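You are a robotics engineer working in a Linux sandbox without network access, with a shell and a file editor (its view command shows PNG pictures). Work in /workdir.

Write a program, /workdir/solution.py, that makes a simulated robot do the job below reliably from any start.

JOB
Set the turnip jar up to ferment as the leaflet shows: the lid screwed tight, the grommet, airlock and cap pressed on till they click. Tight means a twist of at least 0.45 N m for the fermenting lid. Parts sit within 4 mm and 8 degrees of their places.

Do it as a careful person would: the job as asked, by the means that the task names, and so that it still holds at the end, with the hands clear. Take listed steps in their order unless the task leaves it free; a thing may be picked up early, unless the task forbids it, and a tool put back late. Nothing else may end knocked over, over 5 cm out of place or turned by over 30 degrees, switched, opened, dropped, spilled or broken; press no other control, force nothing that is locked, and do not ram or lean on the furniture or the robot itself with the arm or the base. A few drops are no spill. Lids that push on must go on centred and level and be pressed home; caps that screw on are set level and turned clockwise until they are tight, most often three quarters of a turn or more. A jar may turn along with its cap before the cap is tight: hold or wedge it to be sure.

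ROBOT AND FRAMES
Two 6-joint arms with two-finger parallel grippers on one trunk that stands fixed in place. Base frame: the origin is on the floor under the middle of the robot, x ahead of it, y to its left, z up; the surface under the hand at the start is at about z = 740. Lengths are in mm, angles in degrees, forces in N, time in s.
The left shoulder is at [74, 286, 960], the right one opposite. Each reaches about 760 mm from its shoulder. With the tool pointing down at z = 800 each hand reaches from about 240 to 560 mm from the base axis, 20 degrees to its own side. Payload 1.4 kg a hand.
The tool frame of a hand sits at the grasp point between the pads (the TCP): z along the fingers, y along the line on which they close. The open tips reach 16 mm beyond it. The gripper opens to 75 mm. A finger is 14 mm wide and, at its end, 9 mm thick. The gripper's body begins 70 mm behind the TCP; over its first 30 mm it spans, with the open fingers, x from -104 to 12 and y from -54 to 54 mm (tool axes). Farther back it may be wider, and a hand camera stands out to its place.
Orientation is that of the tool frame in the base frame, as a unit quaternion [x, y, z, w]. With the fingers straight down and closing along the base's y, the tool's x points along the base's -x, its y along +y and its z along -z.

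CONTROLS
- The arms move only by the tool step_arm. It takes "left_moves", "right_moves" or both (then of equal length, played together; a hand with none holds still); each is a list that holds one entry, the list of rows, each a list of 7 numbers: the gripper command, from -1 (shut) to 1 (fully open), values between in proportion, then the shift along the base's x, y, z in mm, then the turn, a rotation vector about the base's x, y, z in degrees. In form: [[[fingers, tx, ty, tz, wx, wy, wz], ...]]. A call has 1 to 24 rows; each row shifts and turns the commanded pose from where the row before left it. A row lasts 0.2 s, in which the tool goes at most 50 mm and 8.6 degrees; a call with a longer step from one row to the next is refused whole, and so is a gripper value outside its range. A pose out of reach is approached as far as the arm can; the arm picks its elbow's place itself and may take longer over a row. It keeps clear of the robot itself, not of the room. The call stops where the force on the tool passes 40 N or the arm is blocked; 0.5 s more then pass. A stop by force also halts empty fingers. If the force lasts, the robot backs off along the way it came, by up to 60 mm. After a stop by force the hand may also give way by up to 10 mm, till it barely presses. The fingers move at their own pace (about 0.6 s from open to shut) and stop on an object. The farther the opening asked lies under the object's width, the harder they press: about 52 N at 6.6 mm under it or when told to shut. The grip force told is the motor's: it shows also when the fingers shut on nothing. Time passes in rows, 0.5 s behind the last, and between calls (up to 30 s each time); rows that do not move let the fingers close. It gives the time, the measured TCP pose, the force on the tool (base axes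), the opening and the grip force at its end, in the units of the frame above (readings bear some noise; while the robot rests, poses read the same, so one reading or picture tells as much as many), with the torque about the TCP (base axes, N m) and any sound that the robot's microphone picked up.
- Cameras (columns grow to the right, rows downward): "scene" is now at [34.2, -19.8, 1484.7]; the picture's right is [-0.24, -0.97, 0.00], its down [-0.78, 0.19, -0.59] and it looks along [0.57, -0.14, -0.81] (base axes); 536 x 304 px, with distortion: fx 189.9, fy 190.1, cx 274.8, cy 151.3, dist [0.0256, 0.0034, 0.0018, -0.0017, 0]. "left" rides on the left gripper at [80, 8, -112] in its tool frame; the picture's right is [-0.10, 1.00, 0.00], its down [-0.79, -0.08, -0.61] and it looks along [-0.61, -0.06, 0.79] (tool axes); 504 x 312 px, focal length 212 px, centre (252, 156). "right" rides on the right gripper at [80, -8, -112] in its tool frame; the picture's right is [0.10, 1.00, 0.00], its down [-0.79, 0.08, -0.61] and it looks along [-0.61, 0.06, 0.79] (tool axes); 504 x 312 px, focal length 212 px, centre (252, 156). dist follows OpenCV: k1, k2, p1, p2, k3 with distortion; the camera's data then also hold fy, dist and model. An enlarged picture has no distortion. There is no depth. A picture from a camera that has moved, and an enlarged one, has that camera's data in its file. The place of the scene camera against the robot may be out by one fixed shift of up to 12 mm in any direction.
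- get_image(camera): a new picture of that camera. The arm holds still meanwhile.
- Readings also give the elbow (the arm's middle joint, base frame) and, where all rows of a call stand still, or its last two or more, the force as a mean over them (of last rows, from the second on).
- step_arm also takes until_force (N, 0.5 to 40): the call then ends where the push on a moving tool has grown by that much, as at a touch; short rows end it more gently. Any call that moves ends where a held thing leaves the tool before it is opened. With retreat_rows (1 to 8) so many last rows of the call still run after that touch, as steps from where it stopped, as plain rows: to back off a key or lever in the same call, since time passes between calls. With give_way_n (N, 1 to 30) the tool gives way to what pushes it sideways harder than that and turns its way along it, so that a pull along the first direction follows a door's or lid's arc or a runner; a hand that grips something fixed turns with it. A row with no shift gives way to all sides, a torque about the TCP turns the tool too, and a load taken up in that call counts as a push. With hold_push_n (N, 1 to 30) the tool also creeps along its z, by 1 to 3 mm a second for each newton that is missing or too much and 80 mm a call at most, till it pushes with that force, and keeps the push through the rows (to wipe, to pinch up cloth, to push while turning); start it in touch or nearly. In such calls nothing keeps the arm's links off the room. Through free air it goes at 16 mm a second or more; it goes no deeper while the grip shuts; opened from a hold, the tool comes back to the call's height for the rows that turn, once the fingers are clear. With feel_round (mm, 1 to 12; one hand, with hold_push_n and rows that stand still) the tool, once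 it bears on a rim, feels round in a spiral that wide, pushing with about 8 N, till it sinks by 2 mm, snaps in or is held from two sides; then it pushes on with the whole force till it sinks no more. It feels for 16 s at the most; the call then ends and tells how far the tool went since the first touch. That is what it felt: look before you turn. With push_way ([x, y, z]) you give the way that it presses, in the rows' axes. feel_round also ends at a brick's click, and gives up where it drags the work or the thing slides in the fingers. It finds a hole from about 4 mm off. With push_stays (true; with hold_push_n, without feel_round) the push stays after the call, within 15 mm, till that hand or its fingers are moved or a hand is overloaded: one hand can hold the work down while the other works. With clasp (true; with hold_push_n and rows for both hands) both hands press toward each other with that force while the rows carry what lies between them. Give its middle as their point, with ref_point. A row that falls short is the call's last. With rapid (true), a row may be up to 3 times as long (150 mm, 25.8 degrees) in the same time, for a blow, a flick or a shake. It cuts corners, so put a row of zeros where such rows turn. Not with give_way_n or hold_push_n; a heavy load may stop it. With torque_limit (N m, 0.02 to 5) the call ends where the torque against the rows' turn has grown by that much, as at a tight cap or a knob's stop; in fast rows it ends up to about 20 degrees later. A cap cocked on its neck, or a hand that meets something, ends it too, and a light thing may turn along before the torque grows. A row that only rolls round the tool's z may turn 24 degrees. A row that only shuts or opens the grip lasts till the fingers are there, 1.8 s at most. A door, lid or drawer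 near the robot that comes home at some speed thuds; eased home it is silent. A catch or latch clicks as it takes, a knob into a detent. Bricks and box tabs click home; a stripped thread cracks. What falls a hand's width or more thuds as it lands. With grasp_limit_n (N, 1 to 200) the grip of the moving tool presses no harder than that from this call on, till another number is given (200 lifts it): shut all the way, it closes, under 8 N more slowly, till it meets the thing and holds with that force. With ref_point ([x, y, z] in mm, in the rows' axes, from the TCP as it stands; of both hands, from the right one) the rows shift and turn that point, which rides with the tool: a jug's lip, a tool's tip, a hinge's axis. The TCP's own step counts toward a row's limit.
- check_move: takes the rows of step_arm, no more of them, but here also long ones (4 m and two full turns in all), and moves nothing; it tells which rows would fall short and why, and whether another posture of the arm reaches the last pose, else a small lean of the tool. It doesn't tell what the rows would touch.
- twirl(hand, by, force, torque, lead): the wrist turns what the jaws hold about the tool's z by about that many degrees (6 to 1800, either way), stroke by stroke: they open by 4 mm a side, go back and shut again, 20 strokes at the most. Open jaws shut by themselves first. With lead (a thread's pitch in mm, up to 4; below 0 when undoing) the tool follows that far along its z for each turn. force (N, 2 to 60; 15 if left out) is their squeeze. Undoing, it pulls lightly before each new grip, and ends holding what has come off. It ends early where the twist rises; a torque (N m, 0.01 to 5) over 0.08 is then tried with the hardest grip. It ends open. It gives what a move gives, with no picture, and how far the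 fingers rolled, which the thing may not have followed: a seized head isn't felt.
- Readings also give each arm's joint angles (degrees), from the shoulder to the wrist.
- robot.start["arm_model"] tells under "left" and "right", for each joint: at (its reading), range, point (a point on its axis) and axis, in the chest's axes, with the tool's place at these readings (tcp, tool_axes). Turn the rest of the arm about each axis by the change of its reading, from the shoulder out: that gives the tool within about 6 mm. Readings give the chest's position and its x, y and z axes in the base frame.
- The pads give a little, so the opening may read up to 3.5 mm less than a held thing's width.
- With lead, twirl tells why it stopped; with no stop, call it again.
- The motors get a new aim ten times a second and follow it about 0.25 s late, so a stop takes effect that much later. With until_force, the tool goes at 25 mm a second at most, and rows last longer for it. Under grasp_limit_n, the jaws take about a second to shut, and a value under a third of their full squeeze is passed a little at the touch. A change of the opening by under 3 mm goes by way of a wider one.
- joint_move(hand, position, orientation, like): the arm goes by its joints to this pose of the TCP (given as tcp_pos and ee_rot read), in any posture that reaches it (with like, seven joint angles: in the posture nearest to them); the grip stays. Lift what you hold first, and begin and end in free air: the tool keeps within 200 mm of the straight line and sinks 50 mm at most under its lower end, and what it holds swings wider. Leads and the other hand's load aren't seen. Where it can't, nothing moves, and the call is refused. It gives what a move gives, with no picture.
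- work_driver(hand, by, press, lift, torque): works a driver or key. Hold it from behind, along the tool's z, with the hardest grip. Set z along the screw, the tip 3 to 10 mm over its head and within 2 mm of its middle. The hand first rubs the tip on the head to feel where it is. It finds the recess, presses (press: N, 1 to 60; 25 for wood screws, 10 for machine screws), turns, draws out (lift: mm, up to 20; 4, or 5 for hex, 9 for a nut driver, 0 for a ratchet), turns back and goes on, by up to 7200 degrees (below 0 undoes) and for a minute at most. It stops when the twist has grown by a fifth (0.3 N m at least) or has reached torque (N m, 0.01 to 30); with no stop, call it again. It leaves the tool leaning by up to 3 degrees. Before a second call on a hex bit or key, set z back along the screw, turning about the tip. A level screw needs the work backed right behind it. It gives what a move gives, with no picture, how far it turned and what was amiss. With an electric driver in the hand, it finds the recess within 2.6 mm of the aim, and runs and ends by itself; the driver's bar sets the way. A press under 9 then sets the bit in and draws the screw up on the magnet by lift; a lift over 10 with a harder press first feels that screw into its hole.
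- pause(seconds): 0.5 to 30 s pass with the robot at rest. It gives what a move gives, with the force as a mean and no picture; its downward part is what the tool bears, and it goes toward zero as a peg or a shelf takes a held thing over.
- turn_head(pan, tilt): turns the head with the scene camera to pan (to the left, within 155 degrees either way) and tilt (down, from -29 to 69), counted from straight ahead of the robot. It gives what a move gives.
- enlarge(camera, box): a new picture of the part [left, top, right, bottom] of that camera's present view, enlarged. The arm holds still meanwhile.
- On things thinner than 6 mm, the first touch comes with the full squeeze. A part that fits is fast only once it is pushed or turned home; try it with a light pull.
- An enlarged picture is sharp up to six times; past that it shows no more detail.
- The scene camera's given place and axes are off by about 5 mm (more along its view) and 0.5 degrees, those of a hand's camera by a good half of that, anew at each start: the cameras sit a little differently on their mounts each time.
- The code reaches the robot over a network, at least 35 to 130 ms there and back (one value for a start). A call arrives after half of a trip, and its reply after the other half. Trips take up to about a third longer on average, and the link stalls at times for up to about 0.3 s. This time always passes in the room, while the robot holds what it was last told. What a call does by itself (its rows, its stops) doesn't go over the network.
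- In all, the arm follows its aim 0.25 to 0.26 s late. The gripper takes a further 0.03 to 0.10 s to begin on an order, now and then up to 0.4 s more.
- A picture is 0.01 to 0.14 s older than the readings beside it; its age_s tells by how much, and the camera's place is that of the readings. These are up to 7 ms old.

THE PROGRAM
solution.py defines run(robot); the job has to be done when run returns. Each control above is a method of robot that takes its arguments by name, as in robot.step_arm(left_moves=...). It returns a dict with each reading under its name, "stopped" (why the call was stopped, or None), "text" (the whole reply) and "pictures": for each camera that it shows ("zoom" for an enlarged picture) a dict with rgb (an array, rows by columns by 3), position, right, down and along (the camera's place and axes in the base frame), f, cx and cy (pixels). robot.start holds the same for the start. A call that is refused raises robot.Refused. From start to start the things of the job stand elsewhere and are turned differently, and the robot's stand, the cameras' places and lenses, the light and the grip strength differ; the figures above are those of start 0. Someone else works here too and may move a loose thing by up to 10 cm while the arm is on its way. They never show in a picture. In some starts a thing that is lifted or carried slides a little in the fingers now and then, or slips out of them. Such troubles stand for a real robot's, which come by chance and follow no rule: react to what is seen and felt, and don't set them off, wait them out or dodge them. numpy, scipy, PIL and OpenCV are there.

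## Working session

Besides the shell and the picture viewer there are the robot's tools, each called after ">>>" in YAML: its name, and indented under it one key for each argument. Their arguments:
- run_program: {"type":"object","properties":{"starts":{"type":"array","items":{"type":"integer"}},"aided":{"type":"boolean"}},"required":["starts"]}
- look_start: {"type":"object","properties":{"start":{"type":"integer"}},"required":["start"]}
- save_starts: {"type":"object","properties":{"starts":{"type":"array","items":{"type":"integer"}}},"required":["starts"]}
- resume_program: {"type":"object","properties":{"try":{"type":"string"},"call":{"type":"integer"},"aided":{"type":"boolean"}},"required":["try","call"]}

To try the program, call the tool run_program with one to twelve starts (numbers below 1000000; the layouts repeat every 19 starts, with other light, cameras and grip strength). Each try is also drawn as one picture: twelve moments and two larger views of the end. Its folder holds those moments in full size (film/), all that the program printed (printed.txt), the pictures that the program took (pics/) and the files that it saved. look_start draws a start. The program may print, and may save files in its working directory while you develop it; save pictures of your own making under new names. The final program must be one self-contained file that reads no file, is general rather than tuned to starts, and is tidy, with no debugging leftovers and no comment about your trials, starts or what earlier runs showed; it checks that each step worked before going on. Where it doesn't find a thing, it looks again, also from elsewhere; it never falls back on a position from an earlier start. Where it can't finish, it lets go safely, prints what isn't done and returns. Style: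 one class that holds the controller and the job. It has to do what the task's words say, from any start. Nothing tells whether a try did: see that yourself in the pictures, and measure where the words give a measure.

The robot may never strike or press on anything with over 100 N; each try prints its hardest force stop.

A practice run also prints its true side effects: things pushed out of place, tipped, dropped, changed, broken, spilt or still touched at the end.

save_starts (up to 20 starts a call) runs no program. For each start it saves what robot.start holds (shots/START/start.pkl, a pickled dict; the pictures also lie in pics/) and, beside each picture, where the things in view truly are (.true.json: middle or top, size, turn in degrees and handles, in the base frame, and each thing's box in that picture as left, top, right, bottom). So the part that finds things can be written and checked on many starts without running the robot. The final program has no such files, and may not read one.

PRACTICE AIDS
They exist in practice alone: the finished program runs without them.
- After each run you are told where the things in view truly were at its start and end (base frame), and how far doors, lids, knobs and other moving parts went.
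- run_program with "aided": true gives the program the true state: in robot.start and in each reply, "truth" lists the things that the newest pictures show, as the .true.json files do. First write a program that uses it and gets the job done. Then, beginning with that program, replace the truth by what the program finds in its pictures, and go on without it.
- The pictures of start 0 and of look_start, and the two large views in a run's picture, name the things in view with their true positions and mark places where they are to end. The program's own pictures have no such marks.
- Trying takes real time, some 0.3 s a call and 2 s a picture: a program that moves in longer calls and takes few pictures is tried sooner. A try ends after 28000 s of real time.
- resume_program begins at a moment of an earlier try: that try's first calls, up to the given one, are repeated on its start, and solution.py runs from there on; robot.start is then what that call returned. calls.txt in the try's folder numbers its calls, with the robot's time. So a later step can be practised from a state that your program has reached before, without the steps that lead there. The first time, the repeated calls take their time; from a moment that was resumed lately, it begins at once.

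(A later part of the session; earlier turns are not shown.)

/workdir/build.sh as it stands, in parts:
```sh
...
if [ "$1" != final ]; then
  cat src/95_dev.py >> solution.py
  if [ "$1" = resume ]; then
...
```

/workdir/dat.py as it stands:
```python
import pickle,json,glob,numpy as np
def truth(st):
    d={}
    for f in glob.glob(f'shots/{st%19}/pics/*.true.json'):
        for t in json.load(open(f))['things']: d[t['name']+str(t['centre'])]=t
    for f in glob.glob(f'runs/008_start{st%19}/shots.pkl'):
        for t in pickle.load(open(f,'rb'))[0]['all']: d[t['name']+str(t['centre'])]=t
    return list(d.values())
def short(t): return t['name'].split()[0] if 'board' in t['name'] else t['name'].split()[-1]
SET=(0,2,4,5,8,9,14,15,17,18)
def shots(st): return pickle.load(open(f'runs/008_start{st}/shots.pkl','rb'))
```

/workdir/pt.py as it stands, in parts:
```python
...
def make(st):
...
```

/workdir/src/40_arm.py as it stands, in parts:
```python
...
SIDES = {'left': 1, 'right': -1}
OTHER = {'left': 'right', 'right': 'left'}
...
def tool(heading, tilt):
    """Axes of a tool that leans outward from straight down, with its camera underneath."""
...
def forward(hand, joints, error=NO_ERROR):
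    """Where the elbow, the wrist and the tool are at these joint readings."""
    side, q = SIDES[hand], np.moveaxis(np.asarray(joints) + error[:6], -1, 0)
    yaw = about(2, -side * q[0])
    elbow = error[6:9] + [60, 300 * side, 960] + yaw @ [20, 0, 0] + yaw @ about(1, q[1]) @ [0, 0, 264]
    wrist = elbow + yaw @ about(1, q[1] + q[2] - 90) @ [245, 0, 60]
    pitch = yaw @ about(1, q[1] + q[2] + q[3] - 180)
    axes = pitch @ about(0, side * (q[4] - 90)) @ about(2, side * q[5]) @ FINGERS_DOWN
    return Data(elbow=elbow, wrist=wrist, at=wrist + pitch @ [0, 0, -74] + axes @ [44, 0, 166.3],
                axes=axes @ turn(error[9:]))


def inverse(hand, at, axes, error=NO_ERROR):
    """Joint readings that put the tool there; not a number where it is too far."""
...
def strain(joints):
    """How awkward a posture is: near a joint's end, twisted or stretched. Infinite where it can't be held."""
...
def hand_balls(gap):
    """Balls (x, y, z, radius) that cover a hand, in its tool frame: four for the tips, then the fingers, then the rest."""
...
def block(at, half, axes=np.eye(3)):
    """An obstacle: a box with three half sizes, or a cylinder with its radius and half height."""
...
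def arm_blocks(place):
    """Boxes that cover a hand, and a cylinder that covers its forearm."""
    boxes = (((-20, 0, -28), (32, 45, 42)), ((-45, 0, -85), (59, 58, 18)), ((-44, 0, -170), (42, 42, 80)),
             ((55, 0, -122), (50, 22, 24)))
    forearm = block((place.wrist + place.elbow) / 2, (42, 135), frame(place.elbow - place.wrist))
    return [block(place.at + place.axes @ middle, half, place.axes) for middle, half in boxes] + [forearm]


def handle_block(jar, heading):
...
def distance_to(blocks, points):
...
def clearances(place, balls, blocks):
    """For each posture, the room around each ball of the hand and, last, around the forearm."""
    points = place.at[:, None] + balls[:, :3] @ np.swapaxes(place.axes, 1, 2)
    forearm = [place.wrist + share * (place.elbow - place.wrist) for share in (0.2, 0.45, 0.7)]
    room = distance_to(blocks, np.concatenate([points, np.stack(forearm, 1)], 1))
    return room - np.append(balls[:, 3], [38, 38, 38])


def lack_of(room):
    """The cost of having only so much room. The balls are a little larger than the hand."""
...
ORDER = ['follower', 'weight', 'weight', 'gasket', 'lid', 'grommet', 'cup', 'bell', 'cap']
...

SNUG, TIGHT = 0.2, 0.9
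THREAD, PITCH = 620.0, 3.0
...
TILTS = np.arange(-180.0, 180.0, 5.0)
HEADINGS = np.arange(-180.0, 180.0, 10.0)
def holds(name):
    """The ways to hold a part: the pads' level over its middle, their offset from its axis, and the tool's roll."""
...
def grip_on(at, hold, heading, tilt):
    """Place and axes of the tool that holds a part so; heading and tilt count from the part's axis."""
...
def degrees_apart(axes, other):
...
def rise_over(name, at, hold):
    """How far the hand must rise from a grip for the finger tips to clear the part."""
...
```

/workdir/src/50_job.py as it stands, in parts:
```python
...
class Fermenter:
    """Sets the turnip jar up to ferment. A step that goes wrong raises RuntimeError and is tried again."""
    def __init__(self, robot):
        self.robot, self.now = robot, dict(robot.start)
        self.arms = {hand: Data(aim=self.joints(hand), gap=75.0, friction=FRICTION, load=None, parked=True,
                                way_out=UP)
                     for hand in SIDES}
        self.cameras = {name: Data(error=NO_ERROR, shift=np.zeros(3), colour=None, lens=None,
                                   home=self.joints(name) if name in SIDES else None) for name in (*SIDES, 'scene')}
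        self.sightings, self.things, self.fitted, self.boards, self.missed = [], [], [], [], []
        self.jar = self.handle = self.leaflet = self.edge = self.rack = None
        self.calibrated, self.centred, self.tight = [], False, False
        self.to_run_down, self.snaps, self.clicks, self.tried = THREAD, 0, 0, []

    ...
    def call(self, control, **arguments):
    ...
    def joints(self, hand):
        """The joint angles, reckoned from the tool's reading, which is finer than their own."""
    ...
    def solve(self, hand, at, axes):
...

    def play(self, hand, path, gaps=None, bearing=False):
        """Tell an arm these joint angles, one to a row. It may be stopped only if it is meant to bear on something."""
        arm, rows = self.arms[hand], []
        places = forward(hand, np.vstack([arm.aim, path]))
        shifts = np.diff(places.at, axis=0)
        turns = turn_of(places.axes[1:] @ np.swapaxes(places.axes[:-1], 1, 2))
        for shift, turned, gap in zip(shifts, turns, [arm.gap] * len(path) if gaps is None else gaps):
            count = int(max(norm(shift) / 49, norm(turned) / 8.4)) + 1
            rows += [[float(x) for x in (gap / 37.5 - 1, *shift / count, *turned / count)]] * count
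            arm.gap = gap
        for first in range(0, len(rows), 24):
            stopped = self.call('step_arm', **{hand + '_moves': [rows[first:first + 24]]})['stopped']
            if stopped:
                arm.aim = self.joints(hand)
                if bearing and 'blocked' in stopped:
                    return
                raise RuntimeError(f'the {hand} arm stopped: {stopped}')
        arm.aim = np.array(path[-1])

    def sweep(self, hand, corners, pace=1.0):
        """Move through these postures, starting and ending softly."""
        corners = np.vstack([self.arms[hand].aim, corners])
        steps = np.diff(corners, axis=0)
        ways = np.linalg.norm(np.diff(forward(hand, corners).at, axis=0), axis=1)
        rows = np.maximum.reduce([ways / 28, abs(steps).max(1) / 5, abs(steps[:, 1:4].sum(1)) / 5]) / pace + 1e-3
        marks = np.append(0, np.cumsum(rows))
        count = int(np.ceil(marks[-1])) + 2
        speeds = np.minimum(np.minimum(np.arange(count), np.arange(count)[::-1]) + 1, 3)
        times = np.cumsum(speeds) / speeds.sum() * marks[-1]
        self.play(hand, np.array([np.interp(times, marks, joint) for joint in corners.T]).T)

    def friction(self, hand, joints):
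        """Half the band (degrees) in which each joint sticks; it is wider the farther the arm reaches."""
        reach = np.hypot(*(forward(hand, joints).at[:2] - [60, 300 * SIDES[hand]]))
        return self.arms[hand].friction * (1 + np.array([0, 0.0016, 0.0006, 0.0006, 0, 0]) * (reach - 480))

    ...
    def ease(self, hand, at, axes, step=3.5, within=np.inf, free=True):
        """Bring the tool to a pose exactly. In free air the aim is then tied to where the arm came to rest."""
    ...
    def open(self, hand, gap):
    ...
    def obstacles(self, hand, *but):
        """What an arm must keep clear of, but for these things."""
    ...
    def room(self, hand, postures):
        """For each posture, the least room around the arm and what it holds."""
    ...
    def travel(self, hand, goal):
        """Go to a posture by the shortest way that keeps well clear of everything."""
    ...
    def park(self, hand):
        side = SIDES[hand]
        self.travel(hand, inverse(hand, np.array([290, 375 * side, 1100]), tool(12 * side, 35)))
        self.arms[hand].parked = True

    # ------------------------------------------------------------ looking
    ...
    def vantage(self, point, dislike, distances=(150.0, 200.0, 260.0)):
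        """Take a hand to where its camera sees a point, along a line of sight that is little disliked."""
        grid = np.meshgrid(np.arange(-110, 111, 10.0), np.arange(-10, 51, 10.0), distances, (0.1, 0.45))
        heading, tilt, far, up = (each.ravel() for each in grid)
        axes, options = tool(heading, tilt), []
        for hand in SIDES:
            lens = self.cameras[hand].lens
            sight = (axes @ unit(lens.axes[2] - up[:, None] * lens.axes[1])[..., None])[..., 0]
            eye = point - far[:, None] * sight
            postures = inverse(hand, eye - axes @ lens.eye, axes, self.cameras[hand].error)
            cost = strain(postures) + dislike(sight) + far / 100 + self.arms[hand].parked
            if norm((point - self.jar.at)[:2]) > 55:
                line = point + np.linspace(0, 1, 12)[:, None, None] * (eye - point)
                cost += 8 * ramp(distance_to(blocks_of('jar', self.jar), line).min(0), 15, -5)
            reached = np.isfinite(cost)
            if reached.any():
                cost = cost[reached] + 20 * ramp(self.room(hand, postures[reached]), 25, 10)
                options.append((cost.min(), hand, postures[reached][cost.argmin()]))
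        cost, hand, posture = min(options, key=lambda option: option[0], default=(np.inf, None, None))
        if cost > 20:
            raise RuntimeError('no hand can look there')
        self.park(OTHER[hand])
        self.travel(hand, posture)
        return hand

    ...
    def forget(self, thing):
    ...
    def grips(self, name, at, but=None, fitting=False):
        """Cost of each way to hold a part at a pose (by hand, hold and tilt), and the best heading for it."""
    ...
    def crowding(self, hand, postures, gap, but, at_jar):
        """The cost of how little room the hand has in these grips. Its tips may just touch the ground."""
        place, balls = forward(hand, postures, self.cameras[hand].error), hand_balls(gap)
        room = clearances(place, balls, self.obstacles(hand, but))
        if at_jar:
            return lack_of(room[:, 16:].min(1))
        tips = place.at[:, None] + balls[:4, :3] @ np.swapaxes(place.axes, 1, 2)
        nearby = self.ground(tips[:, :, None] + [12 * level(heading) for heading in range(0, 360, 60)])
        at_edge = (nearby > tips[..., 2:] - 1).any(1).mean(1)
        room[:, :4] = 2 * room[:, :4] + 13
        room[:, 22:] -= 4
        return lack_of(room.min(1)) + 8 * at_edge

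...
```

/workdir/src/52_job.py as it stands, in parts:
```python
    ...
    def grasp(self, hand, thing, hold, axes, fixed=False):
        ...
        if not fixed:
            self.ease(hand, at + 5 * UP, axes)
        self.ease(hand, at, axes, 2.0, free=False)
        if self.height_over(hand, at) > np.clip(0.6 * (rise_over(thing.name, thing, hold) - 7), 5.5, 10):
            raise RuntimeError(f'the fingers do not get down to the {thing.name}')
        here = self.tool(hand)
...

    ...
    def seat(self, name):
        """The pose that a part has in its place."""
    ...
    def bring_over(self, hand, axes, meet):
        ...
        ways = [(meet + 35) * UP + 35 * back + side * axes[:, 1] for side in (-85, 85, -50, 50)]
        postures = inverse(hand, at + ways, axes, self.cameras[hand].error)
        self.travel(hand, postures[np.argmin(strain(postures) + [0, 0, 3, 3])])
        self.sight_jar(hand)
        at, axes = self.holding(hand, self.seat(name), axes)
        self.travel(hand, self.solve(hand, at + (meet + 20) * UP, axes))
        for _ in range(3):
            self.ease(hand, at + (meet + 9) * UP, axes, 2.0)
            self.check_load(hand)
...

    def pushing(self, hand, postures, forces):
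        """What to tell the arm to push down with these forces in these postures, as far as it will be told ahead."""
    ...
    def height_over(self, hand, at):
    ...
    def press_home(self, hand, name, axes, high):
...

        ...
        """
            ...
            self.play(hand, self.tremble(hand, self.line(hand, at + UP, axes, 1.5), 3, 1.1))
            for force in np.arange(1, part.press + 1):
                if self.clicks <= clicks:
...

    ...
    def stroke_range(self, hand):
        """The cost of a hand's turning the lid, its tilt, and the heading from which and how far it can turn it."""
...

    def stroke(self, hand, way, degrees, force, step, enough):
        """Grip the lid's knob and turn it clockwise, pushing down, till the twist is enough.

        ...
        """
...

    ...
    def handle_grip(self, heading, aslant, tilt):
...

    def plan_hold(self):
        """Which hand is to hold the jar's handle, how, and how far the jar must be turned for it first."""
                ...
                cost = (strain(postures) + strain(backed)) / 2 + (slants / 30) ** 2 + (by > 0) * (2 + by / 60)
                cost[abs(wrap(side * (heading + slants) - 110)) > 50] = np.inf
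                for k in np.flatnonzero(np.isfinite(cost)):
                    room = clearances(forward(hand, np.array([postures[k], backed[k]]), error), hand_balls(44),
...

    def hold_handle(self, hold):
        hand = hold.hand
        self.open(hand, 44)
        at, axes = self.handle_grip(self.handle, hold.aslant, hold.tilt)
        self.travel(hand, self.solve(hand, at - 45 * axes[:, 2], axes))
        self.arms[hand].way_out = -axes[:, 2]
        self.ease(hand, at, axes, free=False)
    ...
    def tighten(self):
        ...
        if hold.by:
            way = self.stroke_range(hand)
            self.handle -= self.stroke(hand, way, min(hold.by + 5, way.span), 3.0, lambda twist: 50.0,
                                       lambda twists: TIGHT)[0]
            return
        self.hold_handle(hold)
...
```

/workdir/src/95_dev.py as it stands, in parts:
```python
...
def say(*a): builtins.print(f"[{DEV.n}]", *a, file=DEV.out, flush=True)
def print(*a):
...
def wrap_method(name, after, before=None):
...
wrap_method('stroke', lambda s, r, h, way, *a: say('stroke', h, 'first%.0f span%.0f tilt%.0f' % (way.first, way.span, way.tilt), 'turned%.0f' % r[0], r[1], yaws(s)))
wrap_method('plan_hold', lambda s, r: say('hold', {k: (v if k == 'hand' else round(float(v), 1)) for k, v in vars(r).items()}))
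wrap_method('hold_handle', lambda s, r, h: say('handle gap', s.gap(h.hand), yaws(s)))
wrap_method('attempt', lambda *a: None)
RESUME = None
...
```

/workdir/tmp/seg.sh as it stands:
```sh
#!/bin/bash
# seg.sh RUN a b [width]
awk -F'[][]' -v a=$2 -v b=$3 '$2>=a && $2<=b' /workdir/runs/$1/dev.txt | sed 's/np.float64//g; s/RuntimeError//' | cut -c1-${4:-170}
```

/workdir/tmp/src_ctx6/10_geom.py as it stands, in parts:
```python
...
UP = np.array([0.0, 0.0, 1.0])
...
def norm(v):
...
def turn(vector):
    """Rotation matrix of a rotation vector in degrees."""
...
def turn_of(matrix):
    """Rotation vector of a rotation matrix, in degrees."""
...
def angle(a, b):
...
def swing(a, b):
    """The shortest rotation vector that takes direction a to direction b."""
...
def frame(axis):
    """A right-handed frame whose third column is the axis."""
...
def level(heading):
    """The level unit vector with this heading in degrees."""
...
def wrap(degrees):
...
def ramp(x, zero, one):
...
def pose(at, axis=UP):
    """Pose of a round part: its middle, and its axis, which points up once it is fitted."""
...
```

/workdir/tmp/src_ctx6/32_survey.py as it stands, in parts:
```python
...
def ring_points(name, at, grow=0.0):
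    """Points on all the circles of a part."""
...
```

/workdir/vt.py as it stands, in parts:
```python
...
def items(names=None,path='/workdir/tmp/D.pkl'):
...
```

```bash
cd /workdir && cp -r src tmp/src_ctx7 && python - <<'E'
import re
def sub(f,a,b,n=1):
    s=open(f).read(); assert s.count(a)>=1,(f,a); assert n==0 or s.count(a)==n,(f,a,s.count(a)); open(f,'w').write(s.replace(a,b))
A,J,K='src/40_arm.py','src/50_job.py','src/52_job.py'
sub(A,'''    """Where the elbow, the wrist and the tool are at these joint readings."""''','''    """Where the elbow, the wrist, the wrist's motor and the tool are at these joint readings."""''')
sub(A,'''    return Data(elbow=elbow, wrist=wrist, at=wrist + pitch @ [0, 0, -74] + axes @ [44, 0, 166.3],
                axes=axes @ turn(error[9:]))''','''    return Data(elbow=elbow, wrist=wrist, motor=wrist + pitch @ [60, 0, -74],
                at=wrist + pitch @ [0, 0, -74] + axes @ [44, 0, 166.3], axes=axes @ turn(error[9:]))''')
sub(A,'''    """Boxes that cover a hand, and a cylinder that covers its forearm."""
    boxes = (((-20, 0, -28), (32, 45, 42)), ((-45, 0, -85), (59, 58, 18)), ((-44, 0, -170), (42, 42, 80)),
             ((55, 0, -122), (50, 22, 24)))
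    forearm = block((place.wrist + place.elbow) / 2, (42, 135), frame(place.elbow - place.wrist))
    return [block(place.at + place.axes @ middle, half, place.axes) for middle, half in boxes] + [forearm]
''','''    """Boxes that cover a hand with some room to spare, and cylinders that cover its motor and its forearm."""
    boxes = (((-20, 0, -28), (38, 45, 45)), ((-45, 0, -85), (69, 68, 28)), ((-44, 0, -170), (52, 52, 80)),
             ((55, 0, -122), (58, 30, 32)))
    forearm = block((place.wrist + place.elbow) / 2, (48, 135), frame(place.elbow - place.wrist))
    return ([block(place.at + place.axes @ middle, half, place.axes) for middle, half in boxes]
            + [block(place.motor, (48, 48), place.axes), forearm])
''')
sub(A,'''around each ball of the hand and, last, around the forearm."""''','''around each ball of the hand and, last, around the wrist and the forearm."""''')
sub(A,'''np.stack(forearm, 1)], 1))
    return room - np.append(balls[:, 3], [38, 38, 38])''','''np.stack([place.motor, *forearm], 1)], 1))
    return room - np.append(balls[:, 3], [42, 38, 38, 38])''')
sub(J,'''    def play(self, hand, path, gaps=None, bearing=False):
        """Tell an arm these joint angles, one to a row. It may be stopped only if it is meant to bear on something."""
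        arm, rows = self.arms[hand], []
        places = forward(hand, np.vstack([arm.aim, path]))
        shifts = np.diff(places.at, axis=0)
        turns = turn_of(places.axes[1:] @ np.swapaxes(places.axes[:-1], 1, 2))
        for shift, turned, gap in zip(shifts, turns, [arm.gap] * len(path) if gaps is None else gaps):
            count = int(max(norm(shift) / 49, norm(turned) / 8.4)) + 1
            rows += [[float(x) for x in (gap / 37.5 - 1, *shift / count, *turned / count)]] * count
            arm.gap = gap
''','''    def steps(self, hand, path):
        """The tool's shift and turn from each of these postures to the next."""
        places = forward(hand, np.vstack([self.arms[hand].aim, path]))
        turns = turn_of(places.axes[1:] @ np.swapaxes(places.axes[:-1], 1, 2))
        return np.hstack([np.diff(places.at, axis=0), turns])

    def barred(self, hand, path):
        """Tells whether the robot would hold an arm back from these postures, to keep it off the other one."""
        rows = [[1.0, *step] for step in self.steps(hand, path).tolist()]
        return 'other arm' in self.call('check_move', **{hand + '_moves': [rows]})['text']

    def play(self, hand, path, gaps=None, bearing=False):
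        """Tell an arm these joint angles, one to a row. It may be stopped only if it is meant to bear on something."""
        arm, rows = self.arms[hand], []
        for step, gap in zip(self.steps(hand, path), [arm.gap] * len(path) if gaps is None else gaps):
            count = int(max(norm(step[:3]) / 49, norm(step[3:]) / 8.4)) + 1
            rows += [[float(gap) / 37.5 - 1, *(step / count).tolist()]] * count
            arm.gap = gap
''')
sub(J,'''        """Move through these postures, starting and ending softly."""''','''        """Move through these postures in free air, softly, each joint told ahead by as much as it sticks."""''')
sub(J,'''        self.play(hand, np.array([np.interp(times, marks, joint) for joint in corners.T]).T)
''','''        path = np.array([np.interp(times, marks, joint) for joint in corners.T]).T
        ahead = np.clip(np.diff(path, axis=0, prepend=corners[:1]) / 0.04, -1, 1) * self.friction(hand, path)
        self.play(hand, np.vstack([path + ahead, path[-1] + ahead[-1], path[-1]]))
        self.arms[hand].aim = self.joints(hand)
''')
sub(J,'''        reach = np.hypot(*(forward(hand, joints).at[:2] - [60, 300 * SIDES[hand]]))
''','''        reach = np.linalg.norm(forward(hand, joints).at[..., :2] - [60, 300 * SIDES[hand]], axis=-1, keepdims=True)
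''')
sub(J,'''        self.travel(hand, inverse(hand, np.array([290, 375 * side, 1100]), tool(12 * side, 35)))
        self.arms[hand].parked = True
''','''        if not self.arms[hand].parked:
            self.travel(hand, inverse(hand, np.array([290, 375 * side, 1100]), tool(12 * side, 35)))
            self.arms[hand].parked = True
        if not self.arms[hand].load:
            self.open(hand, 75)
''')
sub(J,'''load=None, parked=True,
                                way_out=UP)
                     for hand in SIDES}''','''load=None, parked=False,
                                way_out=UP) for hand in SIDES}''')
sub(J,'20 * ramp(self.room(hand, postures[reached]), 25, 10)','20 * ramp(self.room(hand, postures[reached]), 35, 10)')
sub(J,'[12 * level(heading) for heading in range(0, 360, 60)]','[15 * level(heading) for heading in range(0, 360, 60)]')
sub(K,'''            self.ease(hand, at + 5 * UP, axes)
        self.ease(hand, at, axes, 2.0, free=False)
        if self.height_over(hand, at) > np.clip(0.6 * (rise_over(thing.name, thing, hold) - 7), 5.5, 10):
''','''            self.ease(hand, at + 5 * UP, axes, within=2.5)
        self.ease(hand, at, axes, 2.0, free=False)
        if self.height_over(hand, at) > 3:
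            self.ease(hand, at - 3 * UP, axes, 2.0, free=False)
        if self.height_over(hand, at) > 6:
''')
sub(K,'''        postures = inverse(hand, at + ways, axes, self.cameras[hand].error)
        self.travel(hand, postures[np.argmin(strain(postures) + [0, 0, 3, 3])])
''','''        downward = turn(swing(axes[:, 2], -UP) * max(1 - 30 / angle(axes[:, 2], -UP), 0)) @ axes
        postures = inverse(hand, at + ways, downward, self.cameras[hand].error)
        self.travel(hand, postures[np.argmin(strain(postures) + [0, 0, 3, 3])])
''')
sub(K,'''        for _ in range(3):
            self.ease(hand, at + (high + 4) * UP, axes, 2.0, within=1.5)''','''        for more in (0, 2, 4):
            self.ease(hand, at + (high + 4) * UP, axes, 2.0, within=1.5)''')
sub(K,'np.arange(1, part.press + 1)','np.arange(1, part.press + more + 1)')
sub(K,'''    def stroke(self, hand, way,''','''    def last_stroke(self, hand):
        """The best short stroke on the lid that the robot will make while its other hand holds the jar."""
        lid = self.fitted[4]
        costs = self.grips('lid', pose(lid.at), lid, fitting=True).all[list(SIDES).index(hand), 0]
        costs = np.max([np.roll(costs, k, axis=1) for k in range(4)], axis=0)
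        for _ in range(12):
            k, j = np.unravel_index(costs.argmin(), costs.shape)
            if not np.isfinite(costs[k, j]):
                break
            turned = np.array([0, 0, 0, 0, 0, 0, 0, 10, 20, 30])
            at, axes = grip_on(pose(lid.at), holds('lid')[0], HEADINGS[j] - turned, TILTS[k])
            postures = self.solve(hand, at + np.outer([45, 30, 15, 0, 0, 0, 0, 0, 0, 0], UP), axes)
            if not self.barred(hand, self.pushing(hand, postures, [0, 0, 0, 0, 4, 8, 12, 12, 12, 12])):
                return Data(cost=costs[k, j], tilt=TILTS[k], first=HEADINGS[j], span=30.0)
            costs[max(k - 1, 0):k + 2, np.arange(j - 1, j + 2) % len(HEADINGS)] = np.inf
        raise RuntimeError('the hands are in each other\\'s way')

    def stroke(self, hand, way,''')
sub(K,'''                cost[abs(wrap(side * (heading + slants) - 110)) > 50] = np.inf
''','''                inward = wrap(side * (heading + slants) - 90)
                cost += np.maximum(60 - tilts, 0) * (0.04 + np.maximum(inward - 15, 0) / 150)
                cost[abs(inward - 20) > 50] = np.inf
                for tried in self.tried:
                    cost += 3 * ramp(degrees_apart(axes, tried.axes), 25, 5) * (tried.hand == hand)
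''')
sub(K,'''        at, axes = self.handle_grip(self.handle, hold.aslant, hold.tilt)
''','''        at, axes = self.handle_grip(self.handle, hold.aslant, hold.tilt)
        self.tried.append(Data(hand=hand, at=at, axes=axes))
''')
sub(K,'''        way = self.stroke_range(hand)
        for _ in range(4):
            twists = self.stroke(hand, way, min(way.span, 60), 16.0, lambda twist: 8.0 if twist < 0.3 else 4.0,
''','''        way = self.last_stroke(hand)
        for _ in range(4):
            twists = self.stroke(hand, way, way.span, 10.0, lambda twist: 5.0 if twist < 0.5 else 3.5,
''')
sub(A,'SNUG, TIGHT = 0.2, 0.9','SNUG, TIGHT = 0.2, 0.85')
sub('src/95_dev.py',"wrap_method('attempt'","wrap_method('barred', lambda s, r, *a: r and say('barred'))\nwrap_method('attempt'")
E
grep -n "parked" src/5*.py; cat pt.py
```

```text
src/50_job.py:10:        self.arms = {hand: Data(aim=self.joints(hand), gap=75.0, friction=FRICTION, load=None, parked=False,
src/50_job.py:183:        if not self.arms[OTHER[hand]].parked:
src/50_job.py:236:        self.arms[hand].parked = False
src/50_job.py:241:        if not self.arms[hand].parked:
src/50_job.py:243:            self.arms[hand].parked = True
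src/50_job.py:426:            cost = strain(postures) + dislike(sight) + far / 100 + self.arms[hand].parked
src/52_job.py:379:        hand = min(SIDES, key=lambda hand: ways[hand].cost + self.arms[hand].parked)
src/52_job.py:489:            if not arm.parked:
src/52_job.py:495:            if not arm.parked:
"""planner on the true layouts"""
import sys, time, glob, pickle
exec(''.join(open(f).read() for f in sorted(glob.glob('/workdir/src/[1-5]*.py'))))
from dat import *
np.set_printoptions(precision=1, suppress=True, linewidth=200)
def hd(axes): return heading_of(-axes[:, 0] + axes[:, 2])
def make(st):
    start=pickle.load(open(f'shots/{st}/start.pkl','rb'))
    b=Fermenter(Data(start=start)); T=truth(st); by={short(t):t for t in T}
    b.boards=[Data(at=np.array([*by[n]['centre'][:2],740.]),axes=about(2,wrap(2*(by[n]['yaw']-90))/2)) for n in('white','grey')]
    b.rack=b.boards[0].at+b.boards[0].axes@[55,-55,0]
    try: b.leaflet,b.edge=pickle.load(open('tmp/furn.pkl','rb'))[st]
    except Exception: b.leaflet,b.edge=None,230.
    j=by['jar']; b.jar=b.new_thing('jar',pose(np.array(j['centre'])+21.5*level(j['yaw']))); b.handle=j['yaw']+180
    for t in T:
        if short(t) in PARTS and all(norm(o.at-t['centre'])>5 for o in b.things):
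            axis=np.array(t['axis']) if 'axis' in t else about(2,t['yaw'])@about(1,t['tilt'])@UP
            if 0<t['tilt']<30:
                g=np.array([level(h) for h in range(0,360,10)]); d=b.ground(t['centre']+g*SHAPES[short(t)].radius*0.95); down=-unit(((d-d.mean())@g)); axis=unit(UP+np.tan(np.radians(t['tilt']))*down)
            b.things.append(b.new_thing(short(t),pose(t['centre'],axis))); b.things[-1].sure=True
    return b
def txt(r): return f'{r.hand[0]} {r.hold.level:.0f}{"E" if r.hold.roll else ""} t{r.tilt:.0f} c{r.cost:.1f}'+(f' STOP({angle(r.stopover.axis,UP):.0f})' if r.stopover else '')
if __name__=='__main__':
  for st in [int(a) for a in sys.argv[1].split(',')]:
    b=make(st); out=''
    for k,n in enumerate(ORDER):
        if k==5:
            try: h=b.plan_hold(); out+=f' | HOLD {h.hand[0]} by{h.by} c{h.cost:.1f} span{b.stroke_range(OTHER[h.hand]).span:.0f}'
            except RuntimeError as e: out+=' | NO HOLD'
        if any(t.name==n for t in b.things):
            t=b.locate(n)
            try: p=b.plan(t); out+=f' | {n[:3]} '+txt(p) if p.cost>3 or p.stopover or not 0<=p.tilt else ''
            except RuntimeError as e: out+=f' | {n[:3]} NONE {t.at} T{angle(t.axis,UP):.0f}'
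            b.forget(t)
        s=b.seat(n); b.fitted.append(Data(name=n,at=s.at,axis=UP))
    print(st,b.jar.at[:2],out,flush=True)
```

```bash
cd /workdir && cat > tmp/ht.py <<'E'
exec(open('pt.py').read().split("if __name__")[0])
Fermenter.barred=lambda *a: False
for st in [int(a) for a in sys.argv[1].split(',')]:
    b=make(st)
    for h in SIDES: b.arms[h].parked=True
    for n in ORDER[:5]:
        t=[t for t in b.things if t.name==n]
        if t: b.forget(t[0])
        b.fitted.append(Data(name=n,at=b.seat(n).at,axis=UP))
    out=f'{st} {b.jar.at[:2]} handle {wrap(b.handle):.0f}'
    for _ in range(2):
        h=b.plan_hold(); out+=f' | {h.hand[0]} by{h.by} a{h.aslant:.0f} t{h.tilt:.0f} c{h.cost:.1f}'
        if not h.by: break
        b.handle-=h.by+5
    at,axes=b.handle_grip(b.handle,h.aslant,h.tilt); P=Data(**vars(forward(h.hand,inverse(h.hand,at,axes))))
    b.tool=lambda hand: P; b.arms[h.hand].parked=False; o=OTHER[h.hand]
    w=b.last_stroke(o); lid=b.fitted[4]
    q=inverse(o,*grip_on(pose(lid.at),holds('lid')[0],w.first-np.array([0,15,30.]),w.tilt))
    r=clearances(forward(o,q),hand_balls(72),arm_blocks(P)).min(1)
    print(out,f'|| first{w.first:.0f} t{w.tilt:.0f} c{w.cost:.1f} room',r,flush=True)
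E
(python tmp/ht.py 0,1,2,3,4,5,6,7,8,9 > tmp/o1.txt 2>&1 &  python tmp/ht.py 10,11,12,13,14,15,16,17,18 > tmp/o2.txt 2>&1; wait; cat tmp/o1.txt tmp/o2.txt)
```

```text
0 [549.5  17. ] handle -102 | r by0 a-10 t60 c0.7 || first-20 t35 c0.2 room [17.8 25.5 34.2]
1 [500.6  71.5] handle -89 | r by0 a-10 t60 c0.9 || first-10 t30 c0.0 room [19.7 26.8 33.3]
2 [469.4   6.8] handle 99 | l by0 a10 t60 c0.8 || first50 t30 c0.0 room [33.3 26.8 19.7]
3 [478.7  27. ] handle -8 | r by110 a-10 t60 c4.1 | r by0 a-10 t60 c0.2 || first-20 t30 c0.0 room [15.1 17.  22.2]
4 [561.2 -73.4] handle 29 | r by170 a0 t60 c5.0 | r by0 a0 t60 c0.1 || first-30 t45 c1.5 room [ 8.2 13.3 21.2]
5 [338.7  98.6] handle -73 | r by0 a-10 t60 c1.0 || first-20 t30 c0.0 room [32.2 37.2 44.6]
6 [410.4  10.8] handle 99 | l by0 a10 t60 c0.8 || first60 t30 c0.1 room [36.8 32.  24.1]
7 [505.6  51.7] handle 163 | l by0 a-10 t60 c0.1 || first60 t35 c0.3 room [17.4 13.3 12.8]
8 [618.5  12. ] handle -180 | l by0 a-20 t60 c0.6 || first90 t85 c13.8 room [34.9 21.2  6.6]
9 [433.4  16.5] handle 91 | l by0 a10 t60 c1.1 || first60 t30 c0.1 room [40.4 34.2 28.6]
10 [428.5 -82.8] handle 2 | r by120 a-10 t60 c4.5 | r by0 a-10 t60 c0.5 || first-30 t30 c0.0 room [16.  20.1 27.4]
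11 [454.8  89.7] handle -10 | r by100 a-10 t60 c3.9 | r by0 a-10 t60 c0.2 || first-10 t30 c0.0 room [15.1 16.6 21.3]
12 [475.9 -40. ] handle 62 | l by0 a20 t60 c1.9 || first50 t30 c0.0 room [41.3 33.8 28.6]
13 [486.    8.5] handle 90 | l by0 a10 t60 c1.1 || first50 t30 c0.0 room [36.4 31.8 23.6]
14 [467.4  91.3] handle -17 | r by90 a-10 t60 c3.8 | r by0 a-10 t60 c0.2 || first-10 t30 c0.0 room [15.1 17.2 22.7]
15 [ 427.6 -144.2] handle 81 | l by0 a10 t60 c0.8 || first40 t30 c0.0 room [36.  31.6 23.1]
16 [500.2  -9.2] handle -153 | r by0 a0 t60 c0.0 || first-30 t35 c0.1 room [14.  14.6 18.7]
17 [439.6 -75.8] handle 61 | l by0 a10 t60 c1.7 || first50 t30 c0.1 room [48.9 42.9 36. ]
18 [409.5 -28. ] handle 0 | r by110 a-10 t60 c4.4 | r by0 a-10 t60 c0.4 || first-30 t30 c0.0 room [17.8 23.6 31.8]
```

```bash
cd /workdir && python - <<'E'
s=open('src/52_job.py').read()
a=s.index("    def last_stroke(self, hand):"); b=s.index("    def stroke(self, hand, way,")
s=s[:a]+'''    def short_strokes(self, hand, holder):
        """The cost of turning the lid by 30 degrees, by tilt and first heading, with the other arm in this place."""
        lid, error = self.fitted[4], self.cameras[hand].error
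        tilts, headings = np.meshgrid(TILTS, HEADINGS, indexing='ij')
        postures = inverse(hand, *grip_on(pose(lid.at), holds('lid')[0], headings, tilts), error)
        costs = np.where(abs(tilts - 25) <= 30, strain(postures) + ((tilts - 30) / 25) ** 2, np.inf)
        reached, around_it = np.isfinite(costs), self.obstacles(hand, lid) + arm_blocks(holder)
        if reached.any():
            room = clearances(forward(hand, postures[reached], error), hand_balls(72)[16:], around_it)
            costs[reached] += lack_of(room.min(1))
        return np.max([np.roll(costs, k, axis=1) for k in range(4)], axis=0)

    def last_stroke(self, hand):
        """The best short stroke that the robot will make while its other hand holds the jar."""
        costs = self.short_strokes(hand, self.tool(OTHER[hand]))
        heights, turned = np.array([45, 30, 15] + [0] * 7), np.array([0] * 7 + [10, 20, 30])
        while costs.min() < 8:
            k, j = np.unravel_index(costs.argmin(), costs.shape)
            at, axes = grip_on(pose(self.fitted[4].at), holds('lid')[0], HEADINGS[j] - turned, TILTS[k])
            postures = self.solve(hand, at + np.outer(heights, UP), axes)
            if not self.barred(hand, self.pushing(hand, postures, [0] * 4 + [4, 8] + [12] * 4)):
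                return Data(cost=costs[k, j], tilt=TILTS[k], first=HEADINGS[j], span=30.0)
            costs[k - 1:k + 2, np.arange(j - 1, j + 2) % len(HEADINGS)] = np.inf
        raise RuntimeError('one hand is in the way of the other')

'''+s[b:]
a=s.index("    def plan_hold(self):"); b=s.index("    def hold_handle(self, hold):")
s=s[:a]+'''    def handle_grips(self, hand, by):
        """The ways for a hand to hold the jar's handle, once that has been turned clockwise by so much."""
        slants, tilts = (each.ravel() for each in np.meshgrid(np.arange(-40, 41, 10.0), np.arange(40, 71, 10.0)))
        error, (at, axes) = self.cameras[hand].error, self.handle_grip(self.handle - by, slants, tilts)
        postures, backed = (inverse(hand, at - back * axes[..., 2], axes, error) for back in (0, 45))
        inward = wrap(SIDES[hand] * (self.handle - by + slants) - 90)
        costs = (strain(postures) + strain(backed)) / 2 + (slants / 30) ** 2 + (by > 0) * (2 + by / 60)
        costs += np.maximum(60 - tilts, 0) * (0.04 + np.maximum(inward - 15, 0) / 150)
        for tried in self.tried:
            costs += 3 * ramp(degrees_apart(axes, tried.axes), 25, 5) * (tried.hand == hand)
        for k in np.flatnonzero(np.isfinite(costs) & (abs(inward - 20) <= 50)):
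            room = clearances(forward(hand, np.array([postures[k], backed[k]]), error), hand_balls(44),
                              self.obstacles(hand, 'handle')).min()
            if room > 6:
                yield Data(cost=costs[k] + 3 * ramp(room, 18, 4) ** 2, hand=hand, by=by, aslant=slants[k],
                           tilt=tilts[k], place=forward(hand, postures[k], error))

    def plan_hold(self):
        """Which hand is to hold the jar's handle, how, and how far the jar must be turned for it first."""
        options, best = [], Data(cost=np.inf)
        loose = np.vstack([[0, 0, 0], *(ring_points(thing.name, thing) for thing in self.things)])
        for by in range(0, 360, 10):
            if by and distance_to([handle_block(self.jar, self.handle - by - 15)], loose).min() < 5:
                break
            options += [option for hand in SIDES for option in self.handle_grips(hand, by)]
        for option in sorted(options, key=lambda option: option.cost):
            if option.cost < best.cost:
                option.cost += self.short_strokes(OTHER[option.hand], option.place).min()
                best = min(best, option, key=lambda option: option.cost)
        if not np.isfinite(best.cost):
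            raise RuntimeError('no hand can hold the jar')
        return best

'''+s[b:]
open('src/52_job.py','w').write(s)
s=open('src/95_dev.py').read()
s=s.replace("for k, v in vars(r).items()}))","for k, v in vars(r).items() if k != 'place'}))")
open('src/95_dev.py','w').write(s)
E
time (python tmp/ht.py 0,4,7,8,3,16,12 2>&1)
```

```text
0 [549.5  17. ] handle -102 | r by0 a-10 t60 c0.8 || first-20 t35 c0.1 room [17.8 25.5 34.2]
4 [561.2 -73.4] handle 29 | r by180 a0 t70 c5.7 | r by0 a0 t70 c0.8 || first-30 t50 c0.8 room [20.1 25.4 35. ]
7 [505.6  51.7] handle 163 | l by0 a-10 t60 c0.4 || first60 t35 c0.3 room [17.4 13.3 12.8]
Traceback (most recent call last):
  File "/workdir/tmp/ht.py", line 17, in <module>
    w=b.last_stroke(o); lid=b.fitted[4]
  File "<string>", line 2006, in last_stroke
  File "<string>", line 1011, in solve
RuntimeError: the right arm does not reach there
real	0m12.833s
user	0m12.880s
sys	0m0.145s
```

```bash
cd /workdir && python - <<'E'
def sub(f,a,b,n=1):
    s=open(f).read(); assert s.count(a)==n,(f,a,s.count(a)); open(f,'w').write(s.replace(a,b))
K='src/52_job.py'
sub(K,'''        postures = inverse(hand, *grip_on(pose(lid.at), holds('lid')[0], headings, tilts), error)
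        costs = np.where(abs(tilts - 25) <= 30, strain(postures) + ((tilts - 30) / 25) ** 2, np.inf)
''','''        at, axes = grip_on(pose(lid.at), holds('lid')[0], headings, tilts)
        postures, lifted = (inverse(hand, at + up * UP, axes, error) for up in (0, 32))
        costs = (strain(postures) + strain(lifted)) / 2 + ((tilts - 30) / 25) ** 2
        costs[abs(tilts - 25) > 30] = np.inf
''')
sub(K,"np.array([45, 30, 15] + [0] * 7)","np.array([32, 20, 10] + [0] * 7)")
E
time (python tmp/ht.py 8,4,3,16,12 2>&1)
```

```text
8 [618.5  12. ] handle -180 | l by10 a-10 t70 c3.9 | l by0 a-10 t70 c2.9 || first60 t55 c1.5 room [33.  21.8 15.1]
4 [561.2 -73.4] handle 29 | r by180 a0 t70 c5.8 | r by0 a0 t70 c0.9 || first-30 t50 c0.9 room [20.1 25.4 35. ]
3 [478.7  27. ] handle -8 | r by110 a-10 t60 c4.1 | r by0 a-10 t60 c0.2 || first-20 t30 c0.0 room [15.1 17.  22.2]
16 [500.2  -9.2] handle -153 | r by0 a0 t60 c0.2 || first-30 t35 c0.1 room [14.  14.6 18.7]
12 [475.9 -40. ] handle 62 | l by0 a20 t60 c2.0 || first50 t30 c0.0 room [41.3 33.8 28.6]
real	0m22.220s
user	0m21.892s
sys	0m0.159s
```

```bash
cd /workdir && ./build.sh
```

```text
2321 solution.py
```

>>> run_program:
  starts: [0,8,4,9]
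  aided: true

```text
start 0: the program ran to its end; ended at 1538 s after 716 calls; force stops 0; side effects: none; picture: runs/035_start0/film.png
truly, at the start (base frame, mm): turnip jar middle [545.0, -4.0, 815.0], turned 78.0 degrees; pickle follower middle [309.0, 190.0, 768.0], turned 14.0 degrees; stoneware weight middle [352.0, 22.0, 747.0], turned -129.0 degrees; stoneware weight middle [321.0, 309.0, 752.0], turned 110.0 degrees; jar gasket middle [527.0, 177.0, 761.0], turned -89.0 degrees; airlock bell middle [315.0, -85.0, 757.0], turned 97.0 degrees; fermenting lid middle [613.0, -346.0, 763.0], turned 91.0 degrees; lid grommet middle [442.0, -222.0, 758.0], turned 144.0 degrees; airlock cup middle [438.0, -285.0, 782.0], turned 110.0 degrees; airlock cap middle [447.0, -412.0, 747.0], turned 142.0 degrees; grey fermenting board middle [476.0, -255.0, 754.0], turned -90.0 degrees; white fermenting board middle [471.0, 231.0, 748.0], turned -89.0 degrees
truly, at the end (base frame, mm): turnip jar middle [535.0, -8.0, 815.0], turned 50.0 degrees; pickle follower middle [549.0, 8.0, 862.0], turned -63.0 degrees; stoneware weight middle [548.0, 8.0, 849.0], turned -148.0 degrees; stoneware weight middle [549.0, 8.0, 863.0], turned 93.0 degrees; jar gasket middle [549.0, 9.0, 888.0], turned -133.0 degrees; airlock bell middle [315.0, -85.0, 757.0], turned 97.0 degrees; fermenting lid middle [549.0, 9.0, 895.0], turned -101.0 degrees; lid grommet middle [549.0, 9.0, 914.0], turned -166.0 degrees; airlock cup middle [549.0, 9.0, 941.0], turned 179.0 degrees; airlock cap middle [447.0, -412.0, 747.0], turned 142.0 degrees; grey fermenting board middle [476.0, -255.0, 754.0], turned -90.0 degrees; white fermenting board middle [471.0, 225.0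, 748.0], turned -89.0 degrees
194:lid is not where it was seen | 403:cannot convert float NaN to integer | 427:right arm does not reach there | 476:cup is not to be seen | 523:cup is not to be seen | 570:cup is not to be seen | 617:cup is not to be seen | 664:cup is not to be seen | 711:cup is not to be seen | 716:Not done: cup, bell, cap

start 8: the program ran to its end; ended at 424 s after 232 calls; force stops 0; side effects: none; picture: runs/035_start8/film.png
truly, at the start (base frame, mm): turnip jar middle [597.0, 12.0, 815.0], turned 0.0 degrees; pickle follower middle [361.0, 26.0, 764.0], turned -19.0 degrees; stoneware weight middle [483.0, 246.0, 755.0], turned -136.0 degrees; stoneware weight middle [365.0, 209.0, 747.0], turned 95.0 degrees; jar gasket middle [581.0, 160.0, 761.0], turned -90.0 degrees; airlock bell middle [527.0, -121.0, 757.0], turned -34.0 degrees; fermenting lid middle [569.0, -232.0, 766.0], turned 156.0 degrees; lid grommet middle [398.0, -67.0, 750.0], turned -17.0 degrees; airlock cup middle [379.0, -207.0, 774.0], turned 42.0 degrees; airlock cap middle [534.0, -371.0, 755.0], turned 44.0 degrees; grey fermenting board middle [526.0, -255.0, 754.0], turned -90.0 degrees; white fermenting board middle [526.0, 215.0, 748.0], turned -90.0 degrees
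truly, at the end (base frame, mm): turnip jar middle [597.0, 12.0, 815.0], turned 0.0 degrees; pickle follower middle [367.0, -414.0, 764.0], turned -96.0 degrees; stoneware weight middle [483.0, 246.0, 755.0], turned -136.0 degrees; stoneware weight middle [365.0, 209.0, 747.0], turned 95.0 degrees; jar gasket middle [581.0, 160.0, 761.0], turned -90.0 degrees; airlock bell middle [527.0, -121.0, 757.0], turned -34.0 degrees; fermenting lid middle [569.0, -232.0, 766.0], turned 156.0 degrees; lid grommet middle [398.0, -67.0, 750.0], turned -17.0 degrees; airlock cup middle [379.0, -207.0, 774.0], turned 42.0 degrees; airlock cap middle [534.0, -371.0, 755.0], turned 44.0 degrees; grey fermenting board middle [526.0, -255.0, 754.0], turned -90.0 degrees
72:cannot convert float NaN to integer | 83:cannot convert float NaN to integer | 115:cannot convert float NaN to integer | 127:cannot convert float NaN to integer | 170:follower does not go in | 182:cannot convert float NaN to integer | 212:cannot convert float NaN to integer | 224:cannot convert float NaN to integer | 232:Not done: follower, weight, weight, gasket, lid, grommet, cu

start 4: the program ran to its end; ended at 1626 s after 768 calls; force stops 0; side effects: none; picture: runs/035_start4/film.png
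truly, at the start (base frame, mm): turnip jar middle [580.0, -63.0, 815.0], turned -151.0 degrees; pickle follower middle [424.0, 5.0, 768.0], turned 157.0 degrees; stoneware weight middle [471.0, 290.0, 753.0], turned 128.0 degrees; stoneware weight middle [482.0, 105.0, 755.0], turned 101.0 degrees; jar gasket middle [590.0, 109.0, 761.0], turned -89.0 degrees; airlock bell middle [369.0, -266.0, 751.0], turned 87.0 degrees; fermenting lid middle [571.0, -266.0, 766.0], turned 3.0 degrees; lid grommet middle [378.0, -320.0, 750.0], turned -98.0 degrees; airlock cup middle [444.0, -209.0, 782.0], turned -38.0 degrees; airlock cap middle [540.0, -465.0, 747.0], turned -172.0 degrees; white fermenting board middle [534.0, 163.0, 748.0], turned -89.0 degrees; grey fermenting board middle [525.0, -288.0, 754.0], turned -90.0 degrees
truly, at the end (base frame, mm): turnip jar middle [534.0, -17.0, 815.0], turned -38.0 degrees; pickle follower middle [546.0, -33.0, 862.0], turned -114.0 degrees; stoneware weight middle [545.0, -33.0, 863.0], turned 172.0 degrees; stoneware weight middle [546.0, -33.0, 849.0], turned -164.0 degrees; jar gasket middle [551.0, -30.0, 888.0], turned -2.0 degrees; airlock bell middle [551.0, -31.0, 951.0], turned 95.0 degrees; fermenting lid middle [551.0, -30.0, 895.0], turned -60.0 degrees; lid grommet middle [551.0, -30.0, 914.0], turned -68.0 degrees; airlock cup middle [551.0, -30.0, 940.0], turned -30.0 degrees; airlock cap middle [551.0, -30.0, 973.0], turned -123.0 degrees; grey fermenting board middle [525.0, -288.0, 754.0], turned -90.0 degrees
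141:cannot convert float NaN to integer | 182:fingers shut to 0.0 mm, not on 12 | 260:left arm does not reach there | 272:cannot convert float NaN to integer | 503:lid is not where it was seen | 530:lid is not where it was seen | 705:cannot convert float NaN to integer | 768:The jar is set up.

start 9: the program ran to its end; ended at 1398 s after 636 calls; force stops 1, the hardest at 40 N; side effects: none; picture: runs/035_start9/film.png
truly, at the start (base frame, mm): turnip jar middle [433.0, 38.0, 815.0], turned -89.0 degrees; pickle follower middle [521.0, 350.0, 772.0], turned -7.0 degrees; stoneware weight middle [268.0, 322.0, 747.0], turned -108.0 degrees; stoneware weight middle [297.0, 61.0, 747.0], turned -176.0 degrees; jar gasket middle [481.0, 210.0, 761.0], turned -90.0 degrees; airlock bell middle [523.0, 36.0, 757.0], turned 1.0 degrees; fermenting lid middle [421.0, -228.0, 766.0], turned -104.0 degrees; lid grommet middle [360.0, -40.0, 750.0], turned 145.0 degrees; airlock cup middle [274.0, -265.0, 774.0], turned -78.0 degrees; airlock cap middle [530.0, -43.0, 747.0], turned -98.0 degrees; white fermenting board middle [426.0, 265.0, 748.0], turned -90.0 degrees; grey fermenting board middle [426.0, -205.0, 754.0], turned -90.0 degrees
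truly, at the end (base frame, mm): turnip jar middle [429.0, 30.0, 815.0], turned -93.0 degrees; pickle follower middle [429.0, 10.0, 862.0], turned -51.0 degrees; jar gasket middle [428.0, 9.0, 888.0], turned -102.0 degrees; airlock bell middle [427.0, 9.0, 951.0], turned 67.0 degrees; fermenting lid middle [427.0, 9.0, 895.0], turned 95.0 degrees; airlock cup middle [427.0, 9.0, 940.0], turned -113.0 degrees; airlock cap middle [428.0, 9.0, 973.0], turned -148.0 degrees; white fermenting board middle [425.0, 258.0, 748.0], turned -90.0 degrees; grey fermenting board middle [426.0, -205.0, 754.0], turned -90.0 degrees
369:left arm stopped: stopped in row 14 (left hand): force on to | 393:fingers do not get down to grommet | 563:fingers do not get down to cap | 636:The jar is set up.
```

```bash
cd /workdir; grep -A12 -m1 "RAISE.*NaN" runs/035_start8/dev.txt | cut -c1-150; tmp/seg.sh 035_start8 60 172 170 | grep -v '^ \|^Trace\|^Value\|^$' | head -50
```

```text
[72] RAISE step ValueError('cannot convert float NaN to integer') sc0.85/0.84
[72] t
    at, axes = self.bring_over(hand, axes, meet)
               ~~~~~~~~~~~~~~~^^^^^^^^^^^^^^^^^^
  File "solution.py", line 1818, in bring_over
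    self.travel(hand, postures[np.argmin(strain(postures) + [0, 0, 3, 3])])
    ~~~~~~~~~~~^^^^^^^^^^^^^^^^^^^^^^^^^^^^^^^^^^^^^^^^^^^^^^^^^^^^^^^^^^^^
  File "solution.py", line 1193, in travel
    tried.append((shortfall(route), route))
                  ~~~~~~~~~^^^^^^^
  File "solution.py", line 1178, in shortfall
    postures = np.vstack([np.linspace(a, b, int(abs(b - a).max() / 1.5) + 2) for a, b in zip(route, route[1:])])
                                            ~~~^^^^^^^^^^^^^^^^^^^^^^^^
[63] inspect follower sc0.88/1.00 [361.   27.9 764.1] T0.0 err[0.  1.9 0.1] T0 y-19
[63] pick follower hd-40 left L13 a0 r0 tilt45 cost-0.9 to hd-30 
[67] inspect follower sc0.86/1.00 [360.7  28.2 764.2] T0.0 err[-0.3  2.2  0.2] T0 y-19
[70] grasp follower gap 10.1 [-0.1 -0.2 -0.4] [0.7, -0.7, 0.5]
[72] load sc0.85/0.84 n1 gap 10.2 [10.4 -0.3 16.5] phi44 [359.4  27.8 810.5] T1.8 err[-0.6  2.8  1.5] T0 y-19
[72] onward left L13 a0 r0 tilt45 cost1.1 to hd-30 
[72] RAISE step ValueError('cannot convert float NaN to integer') sc0.85/0.84
[72] t
[72] >> Trouble: cannot convert float NaN to integer
[74] --- step 0 follower 112s cpu33
[83] survey wei wei gas lid gro cup bel cap jar [616.7  13.2 815.1] 180.0
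[83] onward left L13 a0 r0 tilt45 cost3.3 to hd0 
[83] RAISE step ValueError('cannot convert float NaN to integer') sc0.93/1.00
[83] t
[83] >> Trouble: cannot convert float NaN to integer
[83] --- step 0 follower 117s cpu37
[91] survey wei wei gas lid gro cup bel cap jar [616.7  13.2 815.1] 180.0
[91] onward left L13 a0 r0 tilt45 cost8.2 to hd-40 STOPOVER [373.   48.  763.9] [0. 0. 1.]
[94] load sc0.84/0.84 n1 gap 10.2 [10.2 -0.3 16.3] phi44 [369.7  54.  791.3] T1.5 err[-0.3  4.   1.3] T3 y-19
[98] --- step 0 follower 150s cpu45
[104] inspect follower sc0.79/1.00 [377.7  49.2 764.6] T0.0 err[4.7 7.2 0.6] T0 y-19
[104] pick follower hd50 right L13 a0 r0 tilt50 cost-0.8 to hd30 
[108] inspect follower sc0.80/1.00 [379.   48.8 764.6] T0.0 err[6.  6.8 0.6] T0 y-19
[113] grasp follower gap 10.2 [-1.6 -1.3 -2. ] [-0.7, -0.5, -0.2]
[115] load sc0.86/0.83 n1 gap 10.2 [ 8.2  0.6 15. ] phi48 [379.5  49.3 813. ] T1.8 err[4.5 3.3 2. ] T1 y-20
[115] onward right L13 a0 r0 tilt50 cost1.3 to hd30 
[115] RAISE step ValueError('cannot convert float NaN to integer') sc0.86/0.83
[115] t
[115] >> Trouble: cannot convert float NaN to integer
[117] --- step 0 follower 193s cpu49
[127] survey wei wei gas lid gro cup bel cap jar [615.1  13.4 815. ] 180.0
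[127] onward right L13 a0 r0 tilt50 cost3.1 to hd0 
[127] RAISE step ValueError('cannot convert float NaN to integer') sc0.92/1.00
[127] t
[127] >> Trouble: cannot convert float NaN to integer
[127] --- step 0 follower 199s cpu53
[135] survey wei wei gas lid gro cup bel cap jar [615.1  13.4 815. ] 180.0
[135] onward right L13 a0 r0 tilt50 cost9.6 to hd50 STOPOVER [373.   48.  763.9] [0. 0. 1.]
[138] load sc0.87/0.83 n1 gap 10.2 [ 8.2  0.2 15.1] phi48 [372.   42.  788.8] T0.9 err[4.  5.  1.8] T3 y-21
[142] --- step 0 follower 231s cpu61
[148] inspect follower sc0.81/1.00 [370.2  48.6 764. ] T0.0 err[-0.8  2.6  0. ] T0 y-20
[148] pick follower hd-40 left L13 a0 r0 tilt55 cost0.4 to hd-70 
[152] inspect follower sc0.78/1.00 [370.1  48.7 764.2] T0.0 err[-0.9  2.7  0.2] T0 y-20
[155] grasp follower gap 10.3 [ 0.5 -0.6  0. ] [1.1, 0.2, -1.3]
[157] load sc0.81/0.85 n1 gap 10.2 [13.  -0.5 14.3] phi54 [369.9  48.6 810.4] T1.5 err[-1.1  4.6  0.4] T0 y-19
[157] onward left L13 a0 r0 tilt55 cost2.3 to hd-70 
[160] sight jar sc0.83/0.58 [617.8  10.3 813.6] T1.6 err[-0.7 -1.7 -1.4] T0 y0
[163] load sc0.79/0.86 n1 gap 10.2 [12.8 -0.1 14.9] phi52 [614.9   8.5 918.3] T1.3 err[0.9 4.5 3.3] T1 y-50
[164] refit jar sc0.53/0.28 [618.9   8.6 813.8] T0.6 err[ 0.4 -3.4 -1.2] T0 y0 
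[169]   lean 3.0 2.5 [-0.9  0.3 -0.1] [-6.1, 0.5, 1.1] [617.9   8.8 915. ] T0.3 err[1.9 6.8 1. ] T1 y-52
```

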